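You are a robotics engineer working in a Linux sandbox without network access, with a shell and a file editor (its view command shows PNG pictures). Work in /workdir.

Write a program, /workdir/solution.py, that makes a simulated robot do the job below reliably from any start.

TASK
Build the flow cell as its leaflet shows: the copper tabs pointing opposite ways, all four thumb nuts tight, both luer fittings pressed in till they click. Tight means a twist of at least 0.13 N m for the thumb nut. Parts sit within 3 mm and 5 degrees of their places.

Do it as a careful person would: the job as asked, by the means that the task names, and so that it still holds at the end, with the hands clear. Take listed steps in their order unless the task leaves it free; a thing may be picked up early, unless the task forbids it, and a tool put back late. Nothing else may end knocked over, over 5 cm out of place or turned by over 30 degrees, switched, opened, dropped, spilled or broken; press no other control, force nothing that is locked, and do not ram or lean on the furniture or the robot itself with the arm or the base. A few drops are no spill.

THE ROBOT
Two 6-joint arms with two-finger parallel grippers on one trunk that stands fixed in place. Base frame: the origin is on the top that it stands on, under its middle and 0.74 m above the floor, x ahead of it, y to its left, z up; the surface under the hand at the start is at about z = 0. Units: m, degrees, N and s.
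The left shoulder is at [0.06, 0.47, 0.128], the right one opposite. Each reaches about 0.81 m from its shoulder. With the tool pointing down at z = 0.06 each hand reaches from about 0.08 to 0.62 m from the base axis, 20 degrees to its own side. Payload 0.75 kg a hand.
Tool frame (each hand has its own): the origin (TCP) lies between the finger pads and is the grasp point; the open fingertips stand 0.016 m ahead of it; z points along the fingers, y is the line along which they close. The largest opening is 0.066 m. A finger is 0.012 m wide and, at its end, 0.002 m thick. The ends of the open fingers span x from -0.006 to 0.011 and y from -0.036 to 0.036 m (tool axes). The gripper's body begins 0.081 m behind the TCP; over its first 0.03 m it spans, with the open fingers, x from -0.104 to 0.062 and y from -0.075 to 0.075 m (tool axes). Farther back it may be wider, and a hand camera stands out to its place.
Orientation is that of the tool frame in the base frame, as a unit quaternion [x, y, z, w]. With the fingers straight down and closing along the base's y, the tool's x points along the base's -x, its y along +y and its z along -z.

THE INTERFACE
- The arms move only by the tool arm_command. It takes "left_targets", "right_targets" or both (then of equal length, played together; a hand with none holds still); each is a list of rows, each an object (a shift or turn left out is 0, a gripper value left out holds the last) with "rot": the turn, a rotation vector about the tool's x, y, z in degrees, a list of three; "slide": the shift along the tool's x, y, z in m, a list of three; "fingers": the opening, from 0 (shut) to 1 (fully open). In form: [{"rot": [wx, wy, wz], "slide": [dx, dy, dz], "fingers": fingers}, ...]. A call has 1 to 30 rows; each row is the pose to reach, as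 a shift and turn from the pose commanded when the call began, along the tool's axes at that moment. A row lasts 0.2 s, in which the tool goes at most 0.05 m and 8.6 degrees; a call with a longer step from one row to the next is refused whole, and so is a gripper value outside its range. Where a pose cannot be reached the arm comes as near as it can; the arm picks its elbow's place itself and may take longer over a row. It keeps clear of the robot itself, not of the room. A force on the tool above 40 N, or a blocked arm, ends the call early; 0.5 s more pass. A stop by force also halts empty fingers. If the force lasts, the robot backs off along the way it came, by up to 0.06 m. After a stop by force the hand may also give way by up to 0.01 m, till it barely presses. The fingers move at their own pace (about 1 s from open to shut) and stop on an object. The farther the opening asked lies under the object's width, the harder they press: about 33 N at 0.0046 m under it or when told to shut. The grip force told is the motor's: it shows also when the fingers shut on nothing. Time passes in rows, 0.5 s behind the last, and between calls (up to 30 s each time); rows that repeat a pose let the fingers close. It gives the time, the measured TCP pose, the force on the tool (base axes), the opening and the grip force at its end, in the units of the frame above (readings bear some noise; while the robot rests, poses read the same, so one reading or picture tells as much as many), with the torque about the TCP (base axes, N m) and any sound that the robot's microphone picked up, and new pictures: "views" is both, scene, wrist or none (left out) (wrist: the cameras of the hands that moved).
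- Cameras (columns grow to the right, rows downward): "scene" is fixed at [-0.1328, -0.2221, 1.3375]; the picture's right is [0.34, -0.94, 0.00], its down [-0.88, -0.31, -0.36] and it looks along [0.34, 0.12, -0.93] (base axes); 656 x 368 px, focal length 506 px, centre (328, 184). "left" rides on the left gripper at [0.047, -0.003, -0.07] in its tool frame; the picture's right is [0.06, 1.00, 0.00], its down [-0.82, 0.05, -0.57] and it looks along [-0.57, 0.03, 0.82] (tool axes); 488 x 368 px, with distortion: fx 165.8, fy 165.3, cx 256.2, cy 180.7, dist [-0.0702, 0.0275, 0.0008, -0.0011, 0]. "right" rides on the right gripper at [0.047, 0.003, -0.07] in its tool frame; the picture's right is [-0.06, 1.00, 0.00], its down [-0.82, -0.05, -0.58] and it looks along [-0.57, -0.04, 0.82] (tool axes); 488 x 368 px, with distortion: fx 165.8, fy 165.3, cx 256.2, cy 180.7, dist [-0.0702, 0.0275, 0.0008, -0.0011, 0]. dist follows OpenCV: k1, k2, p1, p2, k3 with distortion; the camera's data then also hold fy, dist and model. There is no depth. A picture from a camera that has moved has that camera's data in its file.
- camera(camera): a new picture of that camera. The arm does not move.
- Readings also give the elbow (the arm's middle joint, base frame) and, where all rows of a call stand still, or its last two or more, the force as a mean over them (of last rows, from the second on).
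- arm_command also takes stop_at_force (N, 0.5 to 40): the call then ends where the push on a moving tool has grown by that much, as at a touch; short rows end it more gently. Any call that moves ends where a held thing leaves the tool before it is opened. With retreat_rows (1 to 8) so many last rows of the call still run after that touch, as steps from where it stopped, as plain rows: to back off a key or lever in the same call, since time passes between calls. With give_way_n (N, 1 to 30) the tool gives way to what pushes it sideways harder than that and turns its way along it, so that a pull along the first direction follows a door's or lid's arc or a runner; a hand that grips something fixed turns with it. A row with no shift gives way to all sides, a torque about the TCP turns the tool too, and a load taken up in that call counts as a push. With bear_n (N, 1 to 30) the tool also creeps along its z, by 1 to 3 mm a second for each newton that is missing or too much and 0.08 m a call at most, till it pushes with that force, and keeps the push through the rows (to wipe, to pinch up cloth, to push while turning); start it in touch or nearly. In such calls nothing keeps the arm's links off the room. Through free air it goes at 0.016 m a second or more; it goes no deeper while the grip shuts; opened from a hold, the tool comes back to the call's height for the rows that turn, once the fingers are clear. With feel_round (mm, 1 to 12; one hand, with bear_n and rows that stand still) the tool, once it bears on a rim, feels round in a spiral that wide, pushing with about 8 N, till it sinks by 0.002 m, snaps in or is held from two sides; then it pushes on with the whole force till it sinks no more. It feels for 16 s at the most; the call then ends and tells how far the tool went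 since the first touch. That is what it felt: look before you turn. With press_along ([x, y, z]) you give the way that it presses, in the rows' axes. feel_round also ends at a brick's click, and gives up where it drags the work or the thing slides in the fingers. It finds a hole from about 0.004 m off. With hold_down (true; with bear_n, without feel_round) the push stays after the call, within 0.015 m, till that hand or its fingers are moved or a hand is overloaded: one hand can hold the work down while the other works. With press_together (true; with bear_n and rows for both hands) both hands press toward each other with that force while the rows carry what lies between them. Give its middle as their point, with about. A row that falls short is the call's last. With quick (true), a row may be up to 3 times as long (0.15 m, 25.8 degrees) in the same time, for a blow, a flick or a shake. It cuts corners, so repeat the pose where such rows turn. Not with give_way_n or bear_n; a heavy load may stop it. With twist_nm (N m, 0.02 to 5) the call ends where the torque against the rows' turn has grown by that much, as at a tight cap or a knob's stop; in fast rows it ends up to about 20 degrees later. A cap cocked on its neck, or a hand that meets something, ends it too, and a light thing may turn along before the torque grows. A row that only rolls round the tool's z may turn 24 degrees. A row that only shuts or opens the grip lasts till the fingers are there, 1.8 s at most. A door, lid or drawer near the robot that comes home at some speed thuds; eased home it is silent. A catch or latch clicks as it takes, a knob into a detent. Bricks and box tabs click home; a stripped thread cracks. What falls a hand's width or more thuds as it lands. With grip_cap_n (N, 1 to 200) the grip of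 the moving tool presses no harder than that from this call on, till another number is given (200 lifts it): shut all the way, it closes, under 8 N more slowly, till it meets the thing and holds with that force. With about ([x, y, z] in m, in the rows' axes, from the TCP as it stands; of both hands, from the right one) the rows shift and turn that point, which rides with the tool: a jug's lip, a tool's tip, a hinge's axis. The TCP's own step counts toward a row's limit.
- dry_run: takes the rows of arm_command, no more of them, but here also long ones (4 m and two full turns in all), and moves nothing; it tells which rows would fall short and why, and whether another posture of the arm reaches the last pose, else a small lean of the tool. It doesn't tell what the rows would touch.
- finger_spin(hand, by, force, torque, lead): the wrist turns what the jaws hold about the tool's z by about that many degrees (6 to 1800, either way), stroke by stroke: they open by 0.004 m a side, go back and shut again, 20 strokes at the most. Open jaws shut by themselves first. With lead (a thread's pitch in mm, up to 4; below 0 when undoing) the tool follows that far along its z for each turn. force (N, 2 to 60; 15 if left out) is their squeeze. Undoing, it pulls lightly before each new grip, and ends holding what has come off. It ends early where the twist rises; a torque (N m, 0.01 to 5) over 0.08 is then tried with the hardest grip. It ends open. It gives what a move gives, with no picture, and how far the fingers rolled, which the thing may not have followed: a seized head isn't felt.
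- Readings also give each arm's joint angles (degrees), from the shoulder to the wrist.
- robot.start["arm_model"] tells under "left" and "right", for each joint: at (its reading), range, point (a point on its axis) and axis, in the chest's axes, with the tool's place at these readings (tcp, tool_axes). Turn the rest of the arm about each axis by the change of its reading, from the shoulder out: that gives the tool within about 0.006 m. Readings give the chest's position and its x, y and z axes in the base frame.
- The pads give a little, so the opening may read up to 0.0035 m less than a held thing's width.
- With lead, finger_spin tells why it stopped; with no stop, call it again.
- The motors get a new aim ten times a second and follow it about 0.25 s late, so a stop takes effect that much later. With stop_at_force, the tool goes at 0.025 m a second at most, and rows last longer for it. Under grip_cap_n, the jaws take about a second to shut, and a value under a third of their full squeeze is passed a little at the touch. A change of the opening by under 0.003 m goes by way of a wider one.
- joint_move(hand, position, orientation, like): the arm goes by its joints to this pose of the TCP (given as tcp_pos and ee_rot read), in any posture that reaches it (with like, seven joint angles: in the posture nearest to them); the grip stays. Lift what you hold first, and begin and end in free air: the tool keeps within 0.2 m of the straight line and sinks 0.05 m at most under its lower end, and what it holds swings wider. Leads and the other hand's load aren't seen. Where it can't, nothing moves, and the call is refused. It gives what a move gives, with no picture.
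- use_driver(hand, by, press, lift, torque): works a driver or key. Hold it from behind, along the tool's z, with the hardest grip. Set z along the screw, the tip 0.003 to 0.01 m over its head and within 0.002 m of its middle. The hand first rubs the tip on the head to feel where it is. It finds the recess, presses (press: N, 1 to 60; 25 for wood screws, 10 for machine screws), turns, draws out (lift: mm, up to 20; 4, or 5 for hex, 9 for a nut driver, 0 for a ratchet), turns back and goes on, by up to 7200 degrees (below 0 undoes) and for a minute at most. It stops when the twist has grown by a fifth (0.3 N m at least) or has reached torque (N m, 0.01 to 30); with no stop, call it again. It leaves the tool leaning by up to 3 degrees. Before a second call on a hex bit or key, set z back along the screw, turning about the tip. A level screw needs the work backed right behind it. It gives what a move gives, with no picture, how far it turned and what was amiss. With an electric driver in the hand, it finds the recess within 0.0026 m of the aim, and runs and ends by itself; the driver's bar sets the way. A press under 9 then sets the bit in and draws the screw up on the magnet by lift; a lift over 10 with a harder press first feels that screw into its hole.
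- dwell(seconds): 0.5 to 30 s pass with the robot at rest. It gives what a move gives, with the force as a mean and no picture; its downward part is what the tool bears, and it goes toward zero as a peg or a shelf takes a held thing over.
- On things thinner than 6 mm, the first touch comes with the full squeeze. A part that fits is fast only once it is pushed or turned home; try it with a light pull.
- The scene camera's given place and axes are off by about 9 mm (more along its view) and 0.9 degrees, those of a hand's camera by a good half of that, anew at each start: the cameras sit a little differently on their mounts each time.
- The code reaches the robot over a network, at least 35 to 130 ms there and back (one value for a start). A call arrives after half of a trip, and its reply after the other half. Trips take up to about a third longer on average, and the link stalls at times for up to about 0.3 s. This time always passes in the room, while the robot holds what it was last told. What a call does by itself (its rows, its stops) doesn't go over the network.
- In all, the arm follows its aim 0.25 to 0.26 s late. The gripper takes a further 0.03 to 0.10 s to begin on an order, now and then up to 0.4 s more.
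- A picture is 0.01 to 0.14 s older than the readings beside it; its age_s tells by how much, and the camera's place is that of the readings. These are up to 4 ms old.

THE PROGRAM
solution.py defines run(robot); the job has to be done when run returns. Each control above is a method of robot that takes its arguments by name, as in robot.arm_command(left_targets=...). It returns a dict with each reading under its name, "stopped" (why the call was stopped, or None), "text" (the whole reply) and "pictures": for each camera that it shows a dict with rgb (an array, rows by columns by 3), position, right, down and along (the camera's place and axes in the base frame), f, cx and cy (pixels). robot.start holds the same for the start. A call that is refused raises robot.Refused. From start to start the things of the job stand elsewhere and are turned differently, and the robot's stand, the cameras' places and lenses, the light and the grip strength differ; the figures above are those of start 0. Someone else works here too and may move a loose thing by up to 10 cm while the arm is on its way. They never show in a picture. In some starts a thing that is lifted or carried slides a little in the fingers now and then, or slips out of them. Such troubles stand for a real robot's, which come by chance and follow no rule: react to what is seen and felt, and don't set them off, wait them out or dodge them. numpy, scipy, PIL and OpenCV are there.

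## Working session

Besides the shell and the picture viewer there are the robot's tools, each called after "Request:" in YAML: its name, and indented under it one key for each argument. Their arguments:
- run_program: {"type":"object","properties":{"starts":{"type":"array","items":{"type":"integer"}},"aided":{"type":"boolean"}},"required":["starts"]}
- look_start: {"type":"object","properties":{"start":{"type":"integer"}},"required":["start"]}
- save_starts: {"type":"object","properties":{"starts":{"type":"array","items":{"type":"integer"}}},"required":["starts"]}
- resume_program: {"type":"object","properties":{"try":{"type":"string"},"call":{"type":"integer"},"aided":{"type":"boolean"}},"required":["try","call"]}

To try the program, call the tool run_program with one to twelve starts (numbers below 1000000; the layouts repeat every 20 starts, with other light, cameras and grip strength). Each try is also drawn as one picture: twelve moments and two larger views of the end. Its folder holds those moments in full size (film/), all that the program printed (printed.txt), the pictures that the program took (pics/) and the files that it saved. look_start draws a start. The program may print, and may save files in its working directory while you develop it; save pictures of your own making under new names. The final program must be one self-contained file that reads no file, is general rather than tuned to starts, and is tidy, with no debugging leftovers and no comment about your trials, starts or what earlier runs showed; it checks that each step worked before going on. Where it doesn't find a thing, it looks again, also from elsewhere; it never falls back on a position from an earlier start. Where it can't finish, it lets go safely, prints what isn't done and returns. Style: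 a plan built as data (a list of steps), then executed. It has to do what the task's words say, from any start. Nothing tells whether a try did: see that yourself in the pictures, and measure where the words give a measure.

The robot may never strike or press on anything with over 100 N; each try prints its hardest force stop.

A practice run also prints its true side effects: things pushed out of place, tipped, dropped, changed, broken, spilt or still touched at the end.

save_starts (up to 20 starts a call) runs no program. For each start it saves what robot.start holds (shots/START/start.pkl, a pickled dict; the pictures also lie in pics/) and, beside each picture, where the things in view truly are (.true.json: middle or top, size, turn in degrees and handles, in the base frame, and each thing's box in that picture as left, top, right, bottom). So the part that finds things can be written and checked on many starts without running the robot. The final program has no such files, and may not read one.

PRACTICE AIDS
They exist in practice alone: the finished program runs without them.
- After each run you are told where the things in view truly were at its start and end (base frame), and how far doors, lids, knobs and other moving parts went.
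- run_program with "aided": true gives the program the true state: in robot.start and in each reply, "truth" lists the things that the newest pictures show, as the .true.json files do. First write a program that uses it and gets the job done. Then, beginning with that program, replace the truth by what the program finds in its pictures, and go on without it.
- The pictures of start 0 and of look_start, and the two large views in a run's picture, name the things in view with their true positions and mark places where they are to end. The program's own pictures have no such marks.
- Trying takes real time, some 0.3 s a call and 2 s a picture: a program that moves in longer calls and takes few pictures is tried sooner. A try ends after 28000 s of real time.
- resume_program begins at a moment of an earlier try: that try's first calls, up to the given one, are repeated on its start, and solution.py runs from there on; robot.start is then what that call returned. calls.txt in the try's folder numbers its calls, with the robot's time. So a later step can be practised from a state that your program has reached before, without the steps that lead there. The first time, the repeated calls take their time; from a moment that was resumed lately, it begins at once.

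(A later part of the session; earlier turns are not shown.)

```bash
cd /workdir; cat src/c_view.py
```

```text
# ---------------------------------------------------------------- pictures

@dataclass
class Fit:
    """Where a shape lies before a camera, and how well the picture bears that out."""
    pose: np.ndarray
    information: np.ndarray
    support: float
    shown: float


class View:
    """One picture with its lens, and what stands in the way in it."""

    def __init__(self, picture):
        self.rgb = np.asarray(picture["rgb"])[..., :3]
        self.image = cv2.GaussianBlur(self.rgb.astype(np.float32), (0, 0), 0.6)
        axes = np.column_stack([picture["right"], picture["down"], picture["along"]])
        self.pose = frame(picture["position"], Rotation.from_matrix(axes).as_matrix())
        self.focal = np.array([picture["f"], picture.get("fy", picture["f"])])
        self.centre = np.array([picture["cx"], picture["cy"]])
        self.lens = np.array(picture.get("dist", np.zeros(5)), float)
        self.clear = np.zeros(self.rgb.shape[:2], np.float32)
        self.clear[3:-3, 3:-3] = 1
        self.covers = []

    def pixels(self, points):
        """Projects points that are given in the camera's frame."""
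        depth = np.maximum(points[..., 2], 0.1 * np.abs(points[..., :2]).max(-1) + 1e-4)
        x, y = points[..., 0] / depth, points[..., 1] / depth
        k1, k2, p1, p2, k3 = self.lens
        r = x * x + y * y
        gain = 1 + r * (k1 + r * (k2 + r * k3))
        bent = [x * gain + 2 * p1 * x * y + p2 * (r + 2 * x * x),
                y * gain + 2 * p2 * x * y + p1 * (r + 2 * y * y)]
        return np.stack(bent, -1) * self.focal + self.centre

    @staticmethod
    def lookup(image, pixels, how=cv2.INTER_LINEAR):
        pixels = np.clip(pixels, -100, 2000).astype(np.float32)
        return cv2.remap(image, pixels[..., 0], pixels[..., 1], how)

    def block_out(self, outline):
        """Marks a polygon, given in the camera's frame, as hiding what is behind it."""
        rim = np.vstack([np.linspace(a, b, 6) for a, b in zip(outline, np.roll(outline, -1, 0))])
        cv2.fillPoly(self.clear, [np.clip(self.pixels(rim), -3000, 3000).astype(np.int32)], 0)

    def shows(self, points):
        """Which of the points, in the camera's frame, are in plain sight."""
        flat = points.reshape(-1, 3)
        seen = self.lookup(self.clear, self.pixels(points)).ravel() > 0.99
        for pose, half in self.covers:
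            seen &= ~hidden(flat, np.zeros(3), pose, half)
        return seen.reshape(points.shape[:-1])

    def trace(self, pose, edges, reach, polarity=0):
        """Looks across each edge sample for the picture's edge: its place, normal and clarity."""
        pixels = self.pixels(apply(pose, edges[:, :3]))
        along = unit(self.pixels(apply(pose, edges[:, :3] + 1e-4 * edges[:, 3:6])) - pixels)
        normal = np.c_[along[:, 1], -along[:, 0]]
        steps = np.arange(-reach - 1, reach + 1.01, 0.5)
        profile = self.lookup(self.image, pixels[:, None] + steps[:, None] * normal[:, None],
                              cv2.INTER_CUBIC)
        change = profile[:, 2:] - profile[:, :-2]
        grey = change.mean(2)
        slope = np.sqrt(grey ** 2 + 4 * change.var(2)) * (grey * polarity >= 0)
        peak = (slope[:, 1:-1] >= slope[:, :-2]) & (slope[:, 1:-1] > slope[:, 2:])
        merit = peak * np.sqrt(slope[:, 1:-1]) * np.exp(-0.5 * (steps[2:-2] / reach) ** 2)
        rows, best = np.arange(len(edges)), merit.argmax(1) + 1
        before, at, after = (slope[rows, best + i] for i in (-1, 0, 1))
        shift = np.clip(0.25 * (before - after) / np.minimum(before - 2 * at + after, -1e-6), -1, 1)
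        contrast = at / (profile[rows, best + 1].mean(1) + 40)
        clarity = np.clip((contrast - 0.015) / 0.035, 0, 1) * peak.any(1)
        return pixels + (steps[best + 1] + shift)[:, None] * normal, normal, clarity

    def fit(self, pose, shape, spread, reaches=(5, 4, 3, 2, 1.5), polarity=0):
        """Lays a shape's edges on the picture's, from a first pose with the covariance spread."""
        first, prior = pose, np.linalg.inv(spread)
        nudges = [twist(step) for step in np.eye(6) * 1e-5]
        for reach in reaches:
            edges = shape(inverse(pose)[:3, 3])
            edges = edges[self.shows(apply(pose, edges[None, :, :3]))[0] & (edges[:, 6] > 0)]
            if len(edges) < 8:
                return Fit(first, np.zeros((6, 6)), 0.0, 0.0)
            found, normal, clarity = self.trace(pose, edges, reach, polarity)
            for width in (0.6, 0.35, 0.35):
                poses = [pose] + [pose @ nudge for nudge in nudges]
                pixels = self.pixels(np.stack([apply(each, edges[:, :3]) for each in poses]))
                misses = ((pixels - found) * normal).sum(2)
                miss, slope = misses[0], (misses[1:] - misses[0]).T / 1e-5
                weight = edges[:, 6] * clarity / (1 + (miss / (width * reach)) ** 2) ** 2
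                weight /= 0.2 + 0.004 * weight.sum()
                information = slope.T @ (slope * weight[:, None])
                pull = slope.T @ (weight * miss) + prior @ untwist(inverse(first) @ pose)
                pose = pose @ twist(-np.linalg.solve(information + prior, pull))
        support = np.average(clarity * (np.abs(miss) < 0.9), weights=edges[:, 6])
        return Fit(pose, information, support, edges[:, 6].sum())

    def grope(self, pose, shape, spread, samples=1500, count=5):
        """Like fit, for a first pose that may be far off: tries the best of many poses round it."""
        steps = np.random.default_rng(0).multivariate_normal(np.zeros(6), spread, samples)
        poses = np.array([pose @ twist(step) for step in steps])
        edges = shape(inverse(pose)[:3, 3])
        edges = edges[edges[:, 6] >= 0.5]
        points = edges[:, :3] @ poses[:, :3, :3].transpose(0, 2, 1) + poses[:, None, :3, 3]
        pixels = self.pixels(points)
        along = self.pixels(points + 1e-4 * edges[:, 3:6] @ poses[:, :3, :3].transpose(0, 2, 1))
        x, y = np.moveaxis(unit(along - pixels), -1, 0)
        field = self.lookup(cv2.GaussianBlur(edge_directions(self.image), (0, 0), 1.2), pixels)
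        seen = self.lookup(self.clear, pixels)
        agreement = (field[..., 0] * (y * y - x * x) - field[..., 1] * 2 * x * y) * seen
        scores = agreement.sum(1) / (seen.sum(1) + 0.2 * len(edges))
        fits = [self.fit(poses[i], shape, spread) for i in np.argsort(-scores)[:count]]
        return max(fits, key=lambda fit: fit.support)

    @cached_property
    def tones(self):
        """Lightness, redness and yellowness as logarithms, against the picture's plain grey."""
        logs = np.log(self.image + 4)
        light = logs.mean(2)
        plain = (np.ptp(logs, axis=2) < 0.25) & (self.clear > 0)
        logs -= np.median(logs[plain & (light >= np.percentile(light[plain], 35))], 0)
        return np.dstack([logs.mean(2), logs[..., 0] - logs[..., 1], logs[..., 1] - logs[..., 2]])

    def paint(self, kind):
        """How well each pixel has the colour of a kind of part, from zero to one."""
        light, red, yellow = np.moveaxis(self.tones, -1, 0)
        strength = np.hypot(red, yellow)
        if kind not in HUES:
            shade = ramp(light, -0.15, -0.4) if kind in DARK else ramp(light, -0.4, -0.1)
            return (shade * ramp(strength, 0.19, 0.1)).astype(np.float32)
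        off = np.abs(wrap(np.degrees(np.arctan2(yellow, red)) - HUES[kind]))
        paint = ramp(off, 22, 11) * ramp(strength, 0.1, 0.3)
        glare = ramp(self.image.min(2), 225, 250) * (kind in SHINY)
        return np.maximum(paint, 0.5 * glare).astype(np.float32)

    def from_above(self, ground, z, size, grain):
        """Where a grid on the plane z of a frame lies in the picture, and where it is clear."""
        x, y = np.meshgrid(*(np.arange(-half, half + 1) * grain for half in size))
        points = apply(inverse(self.pose) @ ground, np.dstack([x, y, np.full_like(x, z)]))
        return self.pixels(points), cv2.erode(self.shows(points).astype(np.float32), np.ones((3, 3)))

    def match(self, part, ground, span, yaws, grain, count=4):
        """The poses round ground at which a part's outline and colour match best: (score, pose)."""
        faces = part.faces()
        margin = int((max(np.hypot(*face[:, :2].T).max() for face in faces) + 0.009) / grain) + 1
        size = np.round(np.broadcast_to(span, 2) / grain).astype(int)
        grids = [self.from_above(ground, face[0, 2], size + margin, grain) for face in faces]
        fields = [edge_directions(self.lookup(self.image, pixels)) * clear[..., None] for pixels, clear in grids]
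        paint = (self.lookup(self.paint(part.kind), grids[0][0]) - 0.5) * grids[0][1]
        window = np.dstack(np.meshgrid(*[np.arange(-margin, margin + 1) * grain] * 2))
        whole, scores = sum(len(face) for face in faces), []
        for yaw in yaws:
            turn, total, seen = level((0, 0, 0), yaw), 0, 0
            for face, directions, (_, clear) in zip(faces, fields, grids):
                column, row = (np.round(apply(turn, face[:, :3])[:, :2] / grain).astype(int) + margin).T
                x, y = apply(turn, face[:, 3:6])[:, :2].T
                stencil = np.zeros((*window.shape[:2], 3))
                np.add.at(stencil, (row, column), np.c_[y * y - x * x, -2 * x * y, x * x + y * y])
                total = total + correlate(directions, stencil[..., :2])
                seen = seen + correlate(clear, stencil[..., 2])
            depth = inset(part.kind, window @ turn[:2, :2])
            inside, outside = depth > 1.2 * MM, (depth < -3 * MM) & (depth > -9 * MM)
            colour = correlate(paint, inside / inside.sum() - outside / outside.sum())
            scores.append((total / np.maximum(0.75 * seen + 0.25 * whole, 0.5 * whole) + colour) / 2)
        scores, found = np.array(scores), []
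        for _ in range(count):
            turn, row, column = np.unravel_index(scores.argmax(), scores.shape)
            place = (np.array([column, row]) - size) * grain
            found.append((scores[turn, row, column], ground @ level((*place, 0), yaws[turn])))
            near = max(margin // 3, 3)
            scores[:, max(row - near, 0):row + near + 1, max(column - near, 0):column + near + 1] = -1
        return found


def correlate(image, stencil):
    return cv2.matchTemplate(image.astype(np.float32), stencil.astype(np.float32), cv2.TM_CCORR)


def edge_directions(image):
    """For each pixel the doubled angle of the edge there, as a vector of length up to one."""
    grey = image.mean(2, keepdims=True)
    image = (grey + 2 * (image - grey)) / (cv2.blur(grey, (3, 3))[..., None] + 40)
    gx, gy = cv2.Sobel(image, -1, 1, 0) / 8, cv2.Sobel(image, -1, 0, 1) / 8
    xx, yy, xy = (gx * gx).mean(2), (gy * gy).mean(2), (gx * gy).mean(2)
    return cv2.GaussianBlur(np.dstack([xx - yy, 2 * xy]) / (xx + yy + 0.0008)[..., None], (0, 0), 0.7)


def spread_of(shifts, turns):
    """A covariance of poses from standard deviations in mm and degrees."""
    shifts, turns = np.broadcast_to(shifts, 3), np.broadcast_to(turns, 3)
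    return np.diag(np.r_[shifts * MM, np.radians(turns)] ** 2)
```

```bash
cd /workdir; cat src/d_arm.py
```

```text
# ---------------------------------------------------------------- arms

LIVE_JOINTS = [0, 1, 3, 4, 5, 6]
UPPER_ARM, FOREARM, HAND, ELBOW_KINK = 0.306, 0.300, 0.200, np.radians(11.3)
LONGEST_REACH = 0.599
FRICTION = np.radians([0.3, 0.55, 0.42, 0.15, 0.1, 0.33])
STIFFNESS = np.array([43.0, 265.0, 227.0, 10.0, 37.0, 10.0])
CARRY_HEIGHT = 0.135


class Chain:
    """The kinematics of one arm."""

    def __init__(self, model, chest):
        self.rest = np.radians(model["at"])[LIVE_JOINTS]
        self.limits = np.radians(model["range"])[LIVE_JOINTS]
        self.points = np.array(model["point"])[LIVE_JOINTS] + chest
        self.axes = unit(np.array(model["axis"])[LIVE_JOINTS])
        axes = Rotation.from_matrix(np.array(model["tool_axes"]).T).as_matrix()
        self.tool = frame(model["tcp"] + chest, axes)
        self.shoulder = self.points[1]

    def forward(self, joints):
        """The tool's pose and its Jacobian."""
        pose, axes, points = np.eye(4), [], []
        for axis, point, angle in zip(self.axes, self.points, joints - self.rest):
            axes.append(pose[:3, :3] @ axis)
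            points.append(apply(pose, point))
            turn = cv2.Rodrigues(axis * angle)[0]
            pose = pose @ frame(point - turn @ point, turn)
        pose = pose @ self.tool
        return pose, np.vstack([np.cross(axes, pose[:3, 3] - points).T, np.transpose(axes)])

    def solve(self, pose, joints=None):
        """The joint angles for a pose, starting from the given ones."""
        joints = self.guess(pose) if joints is None else joints
        for _ in range(15):
            here, jacobian = self.forward(joints)
            turn = Rotation.from_matrix(pose[:3, :3] @ here[:3, :3].T).as_rotvec()
            miss = np.r_[pose[:3, 3] - here[:3, 3], turn]
            if np.abs(miss).max() < 1e-5:
                break
            step = np.linalg.solve(jacobian.T @ jacobian + 1e-6 * np.eye(6), jacobian.T @ miss)
            joints = joints + step / max(1.0, np.abs(step).max() / 0.4)
        return joints

    def wrist(self, pose):
        """From the shoulder to the wrist."""
        return pose[:3, 3] - HAND * pose[:3, 2] - self.shoulder

    def bearing(self, pose):
        x, y, _ = self.wrist(pose)
        return np.degrees(np.arctan2(y, x))

    def guess(self, pose):
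        wrist = self.wrist(pose)
        span = np.clip(np.linalg.norm(wrist), 0.1, LONGEST_REACH)
        spread = np.arccos(span / (UPPER_ARM + FOREARM))
        slope = np.arctan2(np.hypot(*wrist[:2]), wrist[2])
        sense, bearing = self.axes[0, 2], self.bearing(pose)
        return np.array([sense * np.radians(bearing), slope - spread - ELBOW_KINK,
                         2 * spread + ELBOW_KINK, 0, np.pi - slope - spread,
                         sense * np.radians(wrap(bearing - heading(pose)))])

    def within_reach(self, pose):
        """The pose, shifted along the table into the ring that the arm can work in."""
        wrist = self.wrist(pose)
        farthest = np.sqrt(max(LONGEST_REACH ** 2 - wrist[2] ** 2, 0.04))
        radius = np.hypot(*wrist[:2])
        shift = (np.clip(radius, 0.14, farthest) - radius) * unit(wrist[:2])
        return frame((*shift, 0)) @ pose

    def strain(self, pose):
        """Zero for a comfortable pose, one and more at the ends of reach or of a joint's range."""
        stretch = (np.linalg.norm(self.wrist(pose)) - 0.55) / (LONGEST_REACH - 0.55)
        if stretch >= 1:
            return stretch
        joints = self.solve(pose)
        room = np.minimum(joints - self.limits[:, 0], self.limits[:, 1] - joints).min()
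        return max(0.0, stretch, (25 - np.degrees(room)) / 15, (30 - np.degrees(joints[4])) / 15,
                   (0.19 - np.hypot(*self.wrist(pose)[:2])) / 0.05)


class Arm:
    """One arm and its camera.

    The motors read the joints wrongly by steady offsets and the camera sits off its stated
    place. Both errors are learnt from what the camera sees (a Kalman filter), so that all
    poses given to and taken from this class are true ones.
    """

    def __init__(self, robot, side):
        self.robot, self.side = robot, side
        start = robot.start
        self.chain = Chain(start["arm_model"][side], np.array(start["chest position"]))
        self.offsets, self.sag, self.sense = np.zeros(6), np.zeros(6), np.zeros(6)
        self.take(start)
        self.aim = self.read
        self.mount = inverse(self.read) @ View(start["pictures"][side]).pose
        self.doubt = np.zeros((18, 18))
        self.doubt[:6, :6] = np.diag(np.radians([0.8, 0.6, 0.8, 2, 2, 3.5]) ** 2)
        self.doubt[6:12, 6:12] = spread_of(5, 0.4)
        self.seen_from, self.sightings = self.joints, {}
        self.view = self.load = self.hold = None

    # ---- state

    def take(self, reply):
        side = self.side
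        turn = Rotation.from_quat(reply[side + "_ee_rot"]).as_matrix()
        self.read = frame(reply[side + "_tcp_pos"], turn)
        self.joints = self.chain.solve(self.read, np.radians(reply[side + "_joint angles"])[LIVE_JOINTS])
        self.opening, self.push = reply[side + "_grip_width"], reply[side + "_wrist_force"][2]
        self.reply = reply

    @property
    def pose(self):
        return self.chain.forward(self.joints + self.offsets)[0]

    def joints_for(self, pose, near=None):
        near = self.joints if near is None else near
        return self.chain.solve(pose, near + self.offsets) - self.offsets

    def aim_for(self, joints, sense):
        """The command under which joints that move the given ways get to these angles."""
        return self.chain.forward(joints + self.sag + sense * FRICTION)[0]

    # ---- motion

    def call(self, control, **arguments):
        """Runs a control after which the commanded pose is known only roughly."""
        self.take(getattr(self.robot, control)(**arguments))
        self.sense = np.zeros(6)
        self.aim = self.read if self.reply["stopped"] else self.aim_for(self.joints, self.sense)
        if self.load and self.opening < GRIP_WIDTH[self.load.kind] / 2:
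            part, self.load = self.load, None
            part.pose = self.pose @ self.hold
            raise Dropped(f"the {part.kind} slipped out of the fingers")
        return self.reply

    def send(self, aims, opening=None, **options):
        """Plays commanded poses, a row each."""
        for first in range(0, len(aims), 20):
            rows = []
            for aim in aims[first:first + 20]:
                step = untwist(inverse(self.aim) @ aim)
                rows.append({"slide": step[:3].tolist(), "rot": np.degrees(step[3:]).tolist()})
                if opening is not None:
                    rows[-1]["fingers"] = float(np.clip(opening / FULL_OPENING, 0, 1))
            self.call("arm_command", **{self.side + "_targets": rows}, **options)
            if self.reply["stopped"]:
                return False
            self.aim = aim
        return True

    def follow(self, poses, opening=None, free=True, **options):
        """Goes through true poses, leading each joint by its friction."""
        path = [self.joints]
        for pose in poses:
            path.append(self.joints_for(pose, path[-1]))
        sense, aims = self.sense, [self.aim]
        for before, joints in zip(path, path[1:]):
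            moving = np.abs(path[-1] - path[0]) + np.abs(joints - before) > np.radians(0.15)
            sense = np.where(moving & (joints != before), np.sign(joints - before), sense)
            aims += in_rows(aims[-1], self.aim_for(joints, sense))
        done = self.send(aims[1:] + aims[-1:], opening, **options)
        if done:
            self.sense = sense
            if free:
                gain = 0.5 * (np.abs(path[-1] - path[max(len(path) - 4, 0)]) > np.radians(1))
                self.sag = np.clip(self.sag + gain * (path[-1] - self.joints), -0.03, 0.03)
        return done

    def glide(self, goal, step=0.02, **options):
        """A straight move."""
        here = self.pose
        way = untwist(inverse(here) @ goal)
        count = int(max(np.linalg.norm(way[:3]) / step, np.linalg.norm(way[3:]) / 0.12)) + 1
        shares = np.arange(1, count + 1) / count
        return self.follow([self.chain.within_reach(between(here, goal, s)) for s in shares], **options)

    def travel(self, goal, opening=None):
        """Goes up to carrying height, across and down, turning the way the wrist allows."""
        chain, here = self.chain, self.pose
        goal = chain.within_reach(goal)
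        height = max(CARRY_HEIGHT, min(here[2, 3], goal[2, 3]))
        first, last = (raised(end, max(height - end[2, 3], 0)) for end in (here, goal))
        yaws = [chain.bearing(end) + wrap(heading(end) - chain.bearing(end)) for end in (first, last)]
        leans = [level((0, 0, 0), -yaw) @ frame(rotation=end[:3, :3])
                 for yaw, end in zip(yaws, (first, last))]
        turn = abs(yaws[1] - yaws[0]) + abs(lean(first) - lean(last))
        count = int(max(np.linalg.norm(last[:3, 3] - first[:3, 3]) / 0.035, turn / 7)) + 1
        poses = climb(here, first)
        for share in np.arange(1, count + 1) / count:
            place = first[:3, 3] + share * (last[:3, 3] - first[:3, 3])
            poses.append(level(place, yaws[0] + share * (yaws[1] - yaws[0])) @ between(*leans, share))
        poses += poses[-1:] + climb(last, goal)
        return self.follow([chain.within_reach(pose) for pose in poses], opening)

    def run_up(self, goal, beyond=0.0):
        """Draws back upward and eases down to a pose, so that all joints slide as they arrive.

        With beyond, it then goes on straight down by so much.
        """
        joints = self.joints_for(goal)
        rise = self.joints_for(raised(goal, 0.01), joints) - joints
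        side = np.where(np.abs(rise) > np.radians(0.25), np.sign(rise), -self.sense + (self.sense == 0))
        back = rise + side * np.maximum(np.radians(0.6) - np.abs(rise), 0)
        path = [joints + share * back for share in (0.85, 0.7, 0.55, 0.4, 0.27, 0.15, 0.06, 0)]
        path += [joints - rise * depth / 0.01 for depth in np.linspace(0, beyond, int(beyond / 0.0015) + 2)[1:]]
        aims = [self.aim]
        for step, sense in [(joints + back, side)] * 2 + [(step, -side) for step in path]:
            aims += in_rows(aims[-1], self.aim_for(step, sense))
        done = self.send(aims[1:])
        self.sense = -side * done
        return joints

    def settle(self, goal, tolerance=0.7 * MM, tries=5):
        """Comes to rest at a pose, trying over again till it is close enough.

        The joints stick, so they cannot creep there; but a run-up ends much the same each time.
        """
        for attempt in range(tries):
            joints = self.run_up(goal)
            if self.reply["stopped"]:
                return False
            miss = self.pose[:3, 3] - goal[:3, 3]
            gain = 0.9 if np.linalg.norm(miss) > 2.5 * MM else max(0.7 / (1 + attempt / 2), 0.35)
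            self.sag = np.clip(self.sag + gain * (joints - self.joints), -0.03, 0.03)
            log("   settle", attempt, miss * 1000, round(wrap(heading(self.pose) - heading(goal)), 1))  #dev
            if np.hypot(*miss[:2]) < tolerance and abs(miss[2]) < 2 * MM:
                return True
        return False

    def sink(self, height, push):
        """Goes on down till the tool is at a height or bears on something harder than push."""
        extra = 0
        while self.push < push and extra < 0.01 and self.pose[2, 3] > height + 1.5 * MM:
            way, sense = min(self.pose[2, 3] - height, 5 * MM), self.sense
            if not self.send([raised(self.aim, -way * share) for share in (0.33, 0.66, 1, 1)]):
                return
            self.sense, extra = sense, extra + way

    def fingers(self, opening, **options):
        sense = self.sense
        self.send([self.aim], opening, **options)
        self.sense = sense

    # ---- sight

    def look(self):
        """A picture from the hand, with the fingers and the load marked as being in the way."""
        view = View(self.robot.camera(camera=self.side)["pictures"][self.side])
        view.pose = self.pose @ self.mount
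        for outline in finger_outlines(self.opening):
            view.block_out(apply(inverse(self.mount), outline))
        if self.load:
            self.study_load(view)
        self.drift()
        self.view = view
        return view

    def study_load(self, view):
        """Measures how the load sits in the fingers, and marks it as being in the way."""
        shape, pose = self.load.outline, inverse(self.mount) @ self.hold
        if self.load.kind in PLATES:
            fit = view.fit(pose, shape, spread_of(1, 3))
        else:
            fit = view.fit(pose, shape, spread_of(0.25, 0.3), (2, 1.5, 1.5))
        if fit.support < 0.75:
            wide = view.grope(pose, shape, spread_of((3, 1, 3), (2, 6, 1)))
            log("   grope", round(fit.support, 2), round(wide.support, 2))  #dev
            fit = wide if wide.support > fit.support + 0.1 else fit
        log("   load", round(fit.support, 2), round(fit.shown), show(inverse(self.hold) @ self.mount @ fit.pose))  #dev
        if fit.support > 0.55:
            self.hold = self.mount @ fit.pose
        view.covers = [(inverse(self.mount) @ self.hold @ pose, half) for pose, half in self.load.boxes()]

    def find_mount(self, views):
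        """Learns where the camera sits from the fingers in its pictures: (view, opening) pairs."""
        view, opening = views[0]
        edges = finger_edges(opening)[::2]
        line = np.arange(-18, 18.1, 1.5) * MM
        shifts = np.stack(np.meshgrid(line, line, line), -1).reshape(-1, 3)
        points = apply(inverse(self.mount), edges[:, :3]) - shifts[:, None]
        pixels = view.pixels(points)
        along = unit(view.pixels(points + 1e-4 * edges[:, 3:6] @ self.mount[:3, :3]) - pixels)
        aside = 3 * np.stack([-along[..., 1], along[..., 0]], -1)
        light = cv2.GaussianBlur(np.log(view.image.max(2) + 10), (0, 0), 1.2)
        inside, outside = view.lookup(light, pixels - aside), view.lookup(light, pixels + aside)
        contrast = np.clip(outside - inside, -0.7, 0.7).mean(1) - inside.mean(1)
        tool = inverse(self.mount @ frame(shifts[contrast.argmax()]))
        spread, support = spread_of(3, 0.3), []
        for view, opening in views:
            fit = view.fit(tool, lambda eye: finger_edges(opening), spread, polarity=-1)
            support.append(fit.support)
            if fit.support > 0.6:
                tool, spread = fit.pose, np.linalg.inv(np.linalg.inv(spread) + fit.information)
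        if max(support) <= 0.6:
            return False
        self.mount = inverse(tool)
        self.doubt[6:12, 6:12] = spread_of(0.4, 0.3)
        return True

    def expect(self, spread):
        """Begins to watch another part, whose pose is known with the covariance spread."""
        self.doubt[12:, :] = self.doubt[:, 12:] = 0
        self.doubt[12:, 12:] = spread

    def sensitivity(self, pose):
        """How a part's pose before the camera changes with each quantity that is learnt."""
        tool, jacobian = self.chain.forward(self.joints + self.offsets)
        camera = tool @ self.mount
        axes = np.c_[jacobian[3:], np.zeros((3, 3)), camera[:3, :3]]
        shifts = np.c_[jacobian[:3], camera[:3, :3], np.zeros((3, 3))]
        pivots = np.array([tool[:3, 3]] * 6 + [camera[:3, 3]] * 6)
        shifts = shifts + np.cross(axes.T, pose[:3, 3] - pivots).T
        back = pose[:3, :3].T
        return np.c_[-np.vstack([back @ shifts, back @ axes]), np.eye(6)]

    def drift(self):
        """Lets the offsets grow less certain with the way that the joints have gone."""
        way = np.abs(self.joints - self.seen_from)
        way = np.minimum(way + 0.2 * way.sum(), 1.0)
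        self.doubt[:6, :6] += np.diag((np.radians(0.02) + 0.003 * way) ** 2)
        self.seen_from = self.joints

    def behold(self, view, part, poses=None, least=0.7):
        """Fits the watched part to a picture from some first poses, and learns from the best fit."""
        tried = []
        for pose in poses or [part.pose]:
            slope = self.sensitivity(pose)
            tried.append((view.fit(inverse(view.pose) @ pose, part.edges, slope @ self.doubt @ slope.T), pose))
        fit, pose = max(tried, key=lambda pair: pair[0].support)
        if fit.support < least:
            log("   NOT SEEN", part.kind, round(fit.support, 2), round(fit.shown))  #dev
            return False
        self.learn(view, part, pose, fit)
        self.sightings[part] = self.joints, fit.pose
        return True

    def recall(self, part):
        """Where this arm last saw a part, by all that it has learnt since."""
        joints, pose = self.sightings[part]
        pose = self.chain.forward(joints + self.offsets)[0] @ self.mount @ pose
        return level((*pose[:2, 3], part.pose[2, 3]), heading(pose))

    def learn(self, view, part, pose, fit):
        """Updates the calibration and the watched part's pose from a fit that began at pose."""
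        slope = self.sensitivity(pose)
        spread = slope @ self.doubt @ slope.T
        gain = self.doubt @ slope.T @ np.linalg.inv(spread)
        change = gain @ untwist(inverse(pose) @ view.pose @ fit.pose)
        left = np.linalg.inv(np.linalg.inv(spread) + fit.information)
        self.doubt = self.doubt - gain @ (spread - left) @ gain.T
        self.offsets = self.offsets + change[:6]
        log("   learn", part.kind, round(fit.support, 2), round(fit.shown), "innov", show(inverse(pose) @ view.pose @ fit.pose), "offs", np.degrees(self.offsets), "sd", np.sqrt(np.diag(left))[:3] * 1e3)  #dev
        self.mount = self.mount @ twist(change[6:12])
        view.pose = self.pose @ self.mount
        part.pose = view.pose @ fit.pose
        log("      ->", xyz(part.pose))  #dev


def in_rows(start, goal):
    """Splits a commanded step into rows that are short enough."""
    way = untwist(inverse(start) @ goal)
    count = int(max(np.linalg.norm(way[:3]) / 0.047, np.degrees(np.linalg.norm(way[3:])) / 8.2)) + 1
    return [between(start, goal, (i + 1) / count) for i in range(count)]


def climb(start, goal):
    count = int(np.ceil(abs(goal[2, 3] - start[2, 3]) / 0.025))
    return [between(start, goal, (i + 1) / count) for i in range(count)]
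```

```bash
cd /workdir; cat src/f_skills.py
```

```text
# ---------------------------------------------------------------- skills

PAD = 3.5 * MM
BITE = {"felt": 3.5 * MM, "nut": 10 * MM, "luer": 18 * MM, "frame": 9 * MM, "end plate": 10 * MM}
LOOSELY, RESTING = spread_of((10, 10, 0.7), (0.3, 0.3, 5)), spread_of((2, 2, 0.7), (0.3, 0.3, 1.5))


def grip_on(kind, turn, tilt):
    """A tool pose in a part's frame that holds the part between the fingertips."""
    tips = HEIGHT[kind] - BITE.get(kind, 9.5 * MM)
    off_axis = 0 if kind == "nut" else PAD
    return pointing_down((0, 0, tips + 3 * MM), turn, tilt) @ frame((-off_axis, 0, 3 * MM - FINGERTIP))


def opening_for(kind):
    return min(GRIP_WIDTH[kind] + 12 * MM, FULL_OPENING)


def awkwardness(arm, pose):
    """How unfit a tool pose is for an arm, together with the pose above it."""
    turned = abs(wrap(heading(pose) - arm.chain.bearing(pose)))
    above = at_height(pose, max(pose[2, 3] + 0.03, 0.115))
    return max(arm.chain.strain(pose), arm.chain.strain(above)) ** 2 + turned / 600


class Builder:
    """Knows where the parts lie and carries out the steps."""

    def __init__(self, robot):
        self.robot = robot
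        self.arms = [Arm(robot, side) for side in ("left", "right")]
        self.cell, self.loose = None, []

    # ---- getting about

    def park(self, arm):
        side = 1 if arm.side == "left" else -1
        goal = pointing_down((0.3, 0.42 * side, 0.25), -20 * side)
        if apart(arm.pose, goal) > 0.03:
            arm.travel(goal)

    def take_turn(self, arm):
        for other in self.arms:
            if other is not arm:
                self.park(other)

    def get_ready(self):
        for arm in self.arms:
            views = [(View(self.robot.start["pictures"][arm.side]), arm.opening)]
            self.park(arm)
            arm.fingers(0.03)
            views.append((arm.look(), arm.opening))
            views[-1][0].clear[3:-3, 3:-3] = 1
            if not arm.find_mount(views):
                raise Trouble(f"the {arm.side} camera doesn't show its fingers")
            log("mount", show(arm.mount))  #dev

    # ---- choosing

    def choose(self, part, place, ways, yaws=None):
        """The best arm, grip and seat for bringing a part to a place on the cell."""
        options = []
        turns = range(0, 360, 30 if part.kind in ROUND else 180)
        for arm in self.arms:
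            for tilt in (0, 10, 20, 28, 35):
                grips = {turn: grip_on(part.kind, turn, tilt) for turn in turns}
                taking = {turn: awkwardness(arm, part.pose @ grips[turn]) for turn in turns}
                giving = {way: awkwardness(arm, self.cell.pose @ level(place, way) @ grips[0]) for way in ways}
                options += [(taking[turn] + giving[way] + tilt / 50, arm, grips[turn], level(place, way - turn))
                            for turn in turns for way in ways if yaws is None or (way - turn) % 360 in yaws]
        return min(options, key=lambda option: option[0])

    # ---- seeing

    def find(self, arm, part, span, yaws):
        view = arm.look()
        arm.expect(LOOSELY)
        grain = 0.8 * MM if part.kind in ROUND else 1.5 * MM
        poses = [pose for _, pose in view.match(part.faces(), part.pose, span, yaws, grain)]
        return arm.behold(view, part, poses)

    def vantage(self, arm):
        """The tool pose near the cell from which most of it shows past the fingers and the load."""
        cell, options = self.cell, []
        rim = apply(cell.pose, rectangle(SLAB + 10 * MM, SLAB_TOP)[:, :3])
        yaw = heading(arm.pose) if apart(arm.pose, cell.pose) < 0.05 else arm.chain.bearing(
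            pointing_down(cell.pose[:3, 3]))
        for turn in (0, 45, -45, 90, -90):
            for x in (-0.06, -0.03, 0, 0.03, 0.06):
                for y in (0, 0.07, -0.07, 0.13, -0.13):
                    pose = level(cell.pose[:3, 3], yaw + turn) @ pointing_down((x, y, 0.16))
                    shown = arm.view.shows(apply(inverse(pose @ arm.mount), rim)[None]).mean()
                    options.append((np.hypot(x, y) + abs(turn) / 900 - shown, pose))
        options.sort(key=lambda option: option[0])
        return next(pose for _, pose in options if arm.chain.strain(pose) < 0.9)

    def find_cell(self, arm):
        arm.travel(self.vantage(arm))
        if not (self.find(arm, self.cell, 0.04, range(-15, 16, 3))
                or self.find(arm, self.cell, 0.13, range(-60, 61, 4))):
            raise Trouble("the base isn't where it was")

    def come_over(self, arm, seat):
        """Brings the load high over its seat, with the cell in sight."""
        cell = self.cell
        for fresh in (cell not in arm.sightings, True):
            if fresh:
                arm.look()
                self.find_cell(arm)
            else:
                cell.pose = arm.recall(cell)
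                arm.expect(RESTING)
            arm.travel(cell.pose @ at_height(seat, ROD_TOP + 0.025) @ inverse(arm.hold))
            if arm.behold(arm.look(), cell):
                return
        raise Trouble("the base doesn't show under the hand")

    def watch_plate(self, arm, plate, least=0.6):
        """Measures a plate of the stack past the rods and what is on them."""
        view = arm.look()
        boxes = self.cell.rods() + self.cell.fittings()
        view.covers += [(inverse(view.pose) @ self.cell.pose @ pose, half) for pose, half in boxes]
        return arm.behold(view, plate, least=least)

    # ---- handling

    def pick(self, arm, part, grip):
        yaws = (0,) if part.kind in ROUND else range(-15, 16, 3)
        arm.travel(raised(part.pose, 0.08) @ grip, FULL_OPENING)
        if not self.find(arm, part, 0.04, yaws):
            raise Trouble(f"the {part.kind} isn't where it was")
        clear = HEIGHT[part.kind] - (grip @ (PAD, 0, FINGERTIP, 1))[2] + 8 * MM
        arm.glide(raised(part.pose, clear + 0.015) @ grip, opening=opening_for(part.kind))
        for _ in range(3):
            if not arm.behold(arm.look(), part):
                raise Trouble(f"the {part.kind} doesn't show from near by")
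            way = apart(arm.pose, part.pose @ grip)
            arm.settle(raised(part.pose, clear) @ grip, 1.3 * MM, 5)
            if way < 6 * MM:
                break
        arm.glide(part.pose @ grip, 0.006)
        log("   at grip", show(inverse(part.pose @ grip) @ arm.pose))  #dev
        arm.fingers(0)
        log("   width", arm.opening, arm.reply[arm.side + "_grip_force"])  #dev
        if abs(arm.opening - GRIP_WIDTH[part.kind] + 1 * MM) > 3 * MM:
            arm.fingers(opening_for(part.kind))
            raise Trouble(f"the fingers didn't get hold of the {part.kind}")
        arm.load, arm.hold = part, inverse(arm.pose) @ part.pose
        arm.hold[1, 3] = 0
        self.loose.remove(part)

    def align(self, arm, target, seat, watch, tolerance):
        """Holds the load at a pose in a target's frame, as the camera sees the two."""
        for _ in range(4):
            arm.settle(target.pose @ seat @ inverse(arm.hold), tolerance, 4)
            miss = self.measure(arm, target, seat, watch)
            if np.hypot(*miss[:2, 3]) < tolerance + 0.3 * MM and lean(miss) < 2:
                if abs(heading(miss)) < 1 or arm.load.kind in ROUND:
                    return

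    def measure(self, arm, target, seat, watch):
        """The load's pose in the frame of a place on the target, from a new picture."""
        if not watch():
            raise Trouble(f"the {target.kind} is out of sight")
        miss = inverse(target.pose @ seat) @ arm.pose @ arm.hold
        log("   miss", show(miss), arm.reply[arm.side + "_wrist_force"])  #dev
        return miss

    def insert(self, arm, target, mouth, watch, depth, enough, tries):
        """Dips the load into a mouth, a pose in the target's frame, till it sinks in far enough."""
        self.align(arm, target, raised(mouth, 5 * MM), watch, 0.9 * MM)
        lead, idle = np.zeros(2), arm.push
        for attempt in range(tries):
            goal = target.pose @ mouth @ frame((*lead, 0)) @ inverse(arm.hold)
            arm.run_up(raised(goal, 1 * MM), depth + 1 * MM)
            arm.sink(goal[2, 3] - depth, idle + 5)
            log("   dip", attempt, lead * 1000)  #dev
            miss = self.measure(arm, target, mouth, watch)
            if miss[2, 3] < -enough and lean(miss) < 4:
                return
            lead -= 0.4 * miss[:2, 3]
            if miss[2, 3] < -2 * MM:
                arm.glide(raised(arm.pose, 5 * MM - miss[2, 3]), 0.006, free=False)
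        raise Trouble(f"the {arm.load.kind} won't go in")

    def let_go(self, arm, seat):
        part, arm.load = arm.load, None
        arm.fingers(opening_for(part.kind))
        self.cell.fitted.append(Part(part.kind, seat))
        arm.glide(at_height(arm.pose, CARRY_HEIGHT), 0.015)

    # ---- steps

    def stack(self, kind):
        """Threads a plate onto the four rods."""
        cell = self.cell
        tabs = [round(heading(plate.pose) + 180) % 360 for plate in cell.plates() if plate.kind == "copper"]
        options = [(*self.choose(part, (0, 0, cell.top()), (0, 180), tabs if tabs and kind == "copper" else None), part)
                   for part in self.loose if part.kind == kind]
        cost, arm, grip, seat, part = min(options, key=lambda option: option[0])
        log("STEP", kind, arm.side, round(cost, 2), "tilt", round(180 - lean(grip)), "call", self.robot.n)  #dev
        self.take_turn(arm)
        self.pick(arm, part, grip)
        self.come_over(arm, seat)
        watch = lambda: arm.behold(arm.look(), cell)
        self.insert(arm, cell, at_height(seat, ROD_TOP), watch, 9 * MM, 5.5 * MM, 8)
        tips = apply(inverse(arm.hold), [(PAD + x, 0, FINGERTIP) for x in (-5 * MM, 5 * MM)])[:, 2].min()
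        arm.glide(cell.pose @ raised(seat, max(-tips, 0) + 1 * MM) @ inverse(arm.hold), 0.007, free=False)
        log("   down", show(inverse(cell.pose @ seat) @ arm.pose @ arm.hold), arm.reply[arm.side + "_wrist_force"])  #dev
        self.let_go(arm, seat)
        if not watch():
            raise Trouble(f"the {kind} doesn't lie flat on the stack")
        near_truth(self.robot, cell.pose, kind)  #dev

    def inlay(self, kind):
        """Sets the felt into the window of the topmost frame."""
        cell = self.cell
        options = [(*self.choose(part, cell.plates()[-1].pose[:3, 3], (0, 180)), part)
                   for part in self.loose if part.kind == kind]
        cost, arm, grip, seat, part = min(options, key=lambda option: option[0])
        log("STEP", kind, arm.side, round(cost, 2), "tilt", round(180 - lean(grip)), "call", self.robot.n)  #dev
        self.take_turn(arm)
        self.pick(arm, part, grip)
        self.come_over(arm, seat)
        window = Part("frame", cell.pose @ seat)
        arm.expect(spread_of((1, 1, 0.5), (0.3, 0.3, 1)))
        watch = lambda: self.watch_plate(arm, window)
        arm.glide(raised(window.pose, 0.03) @ inverse(arm.hold))
        watch()
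        self.insert(arm, window, frame((0, 0, HEIGHT["frame"])), watch, 5 * MM, 2 * MM, 25)
        self.let_go(arm, seat)
        arm.look()
        near_truth(self.robot, cell.pose, kind)  #dev
```

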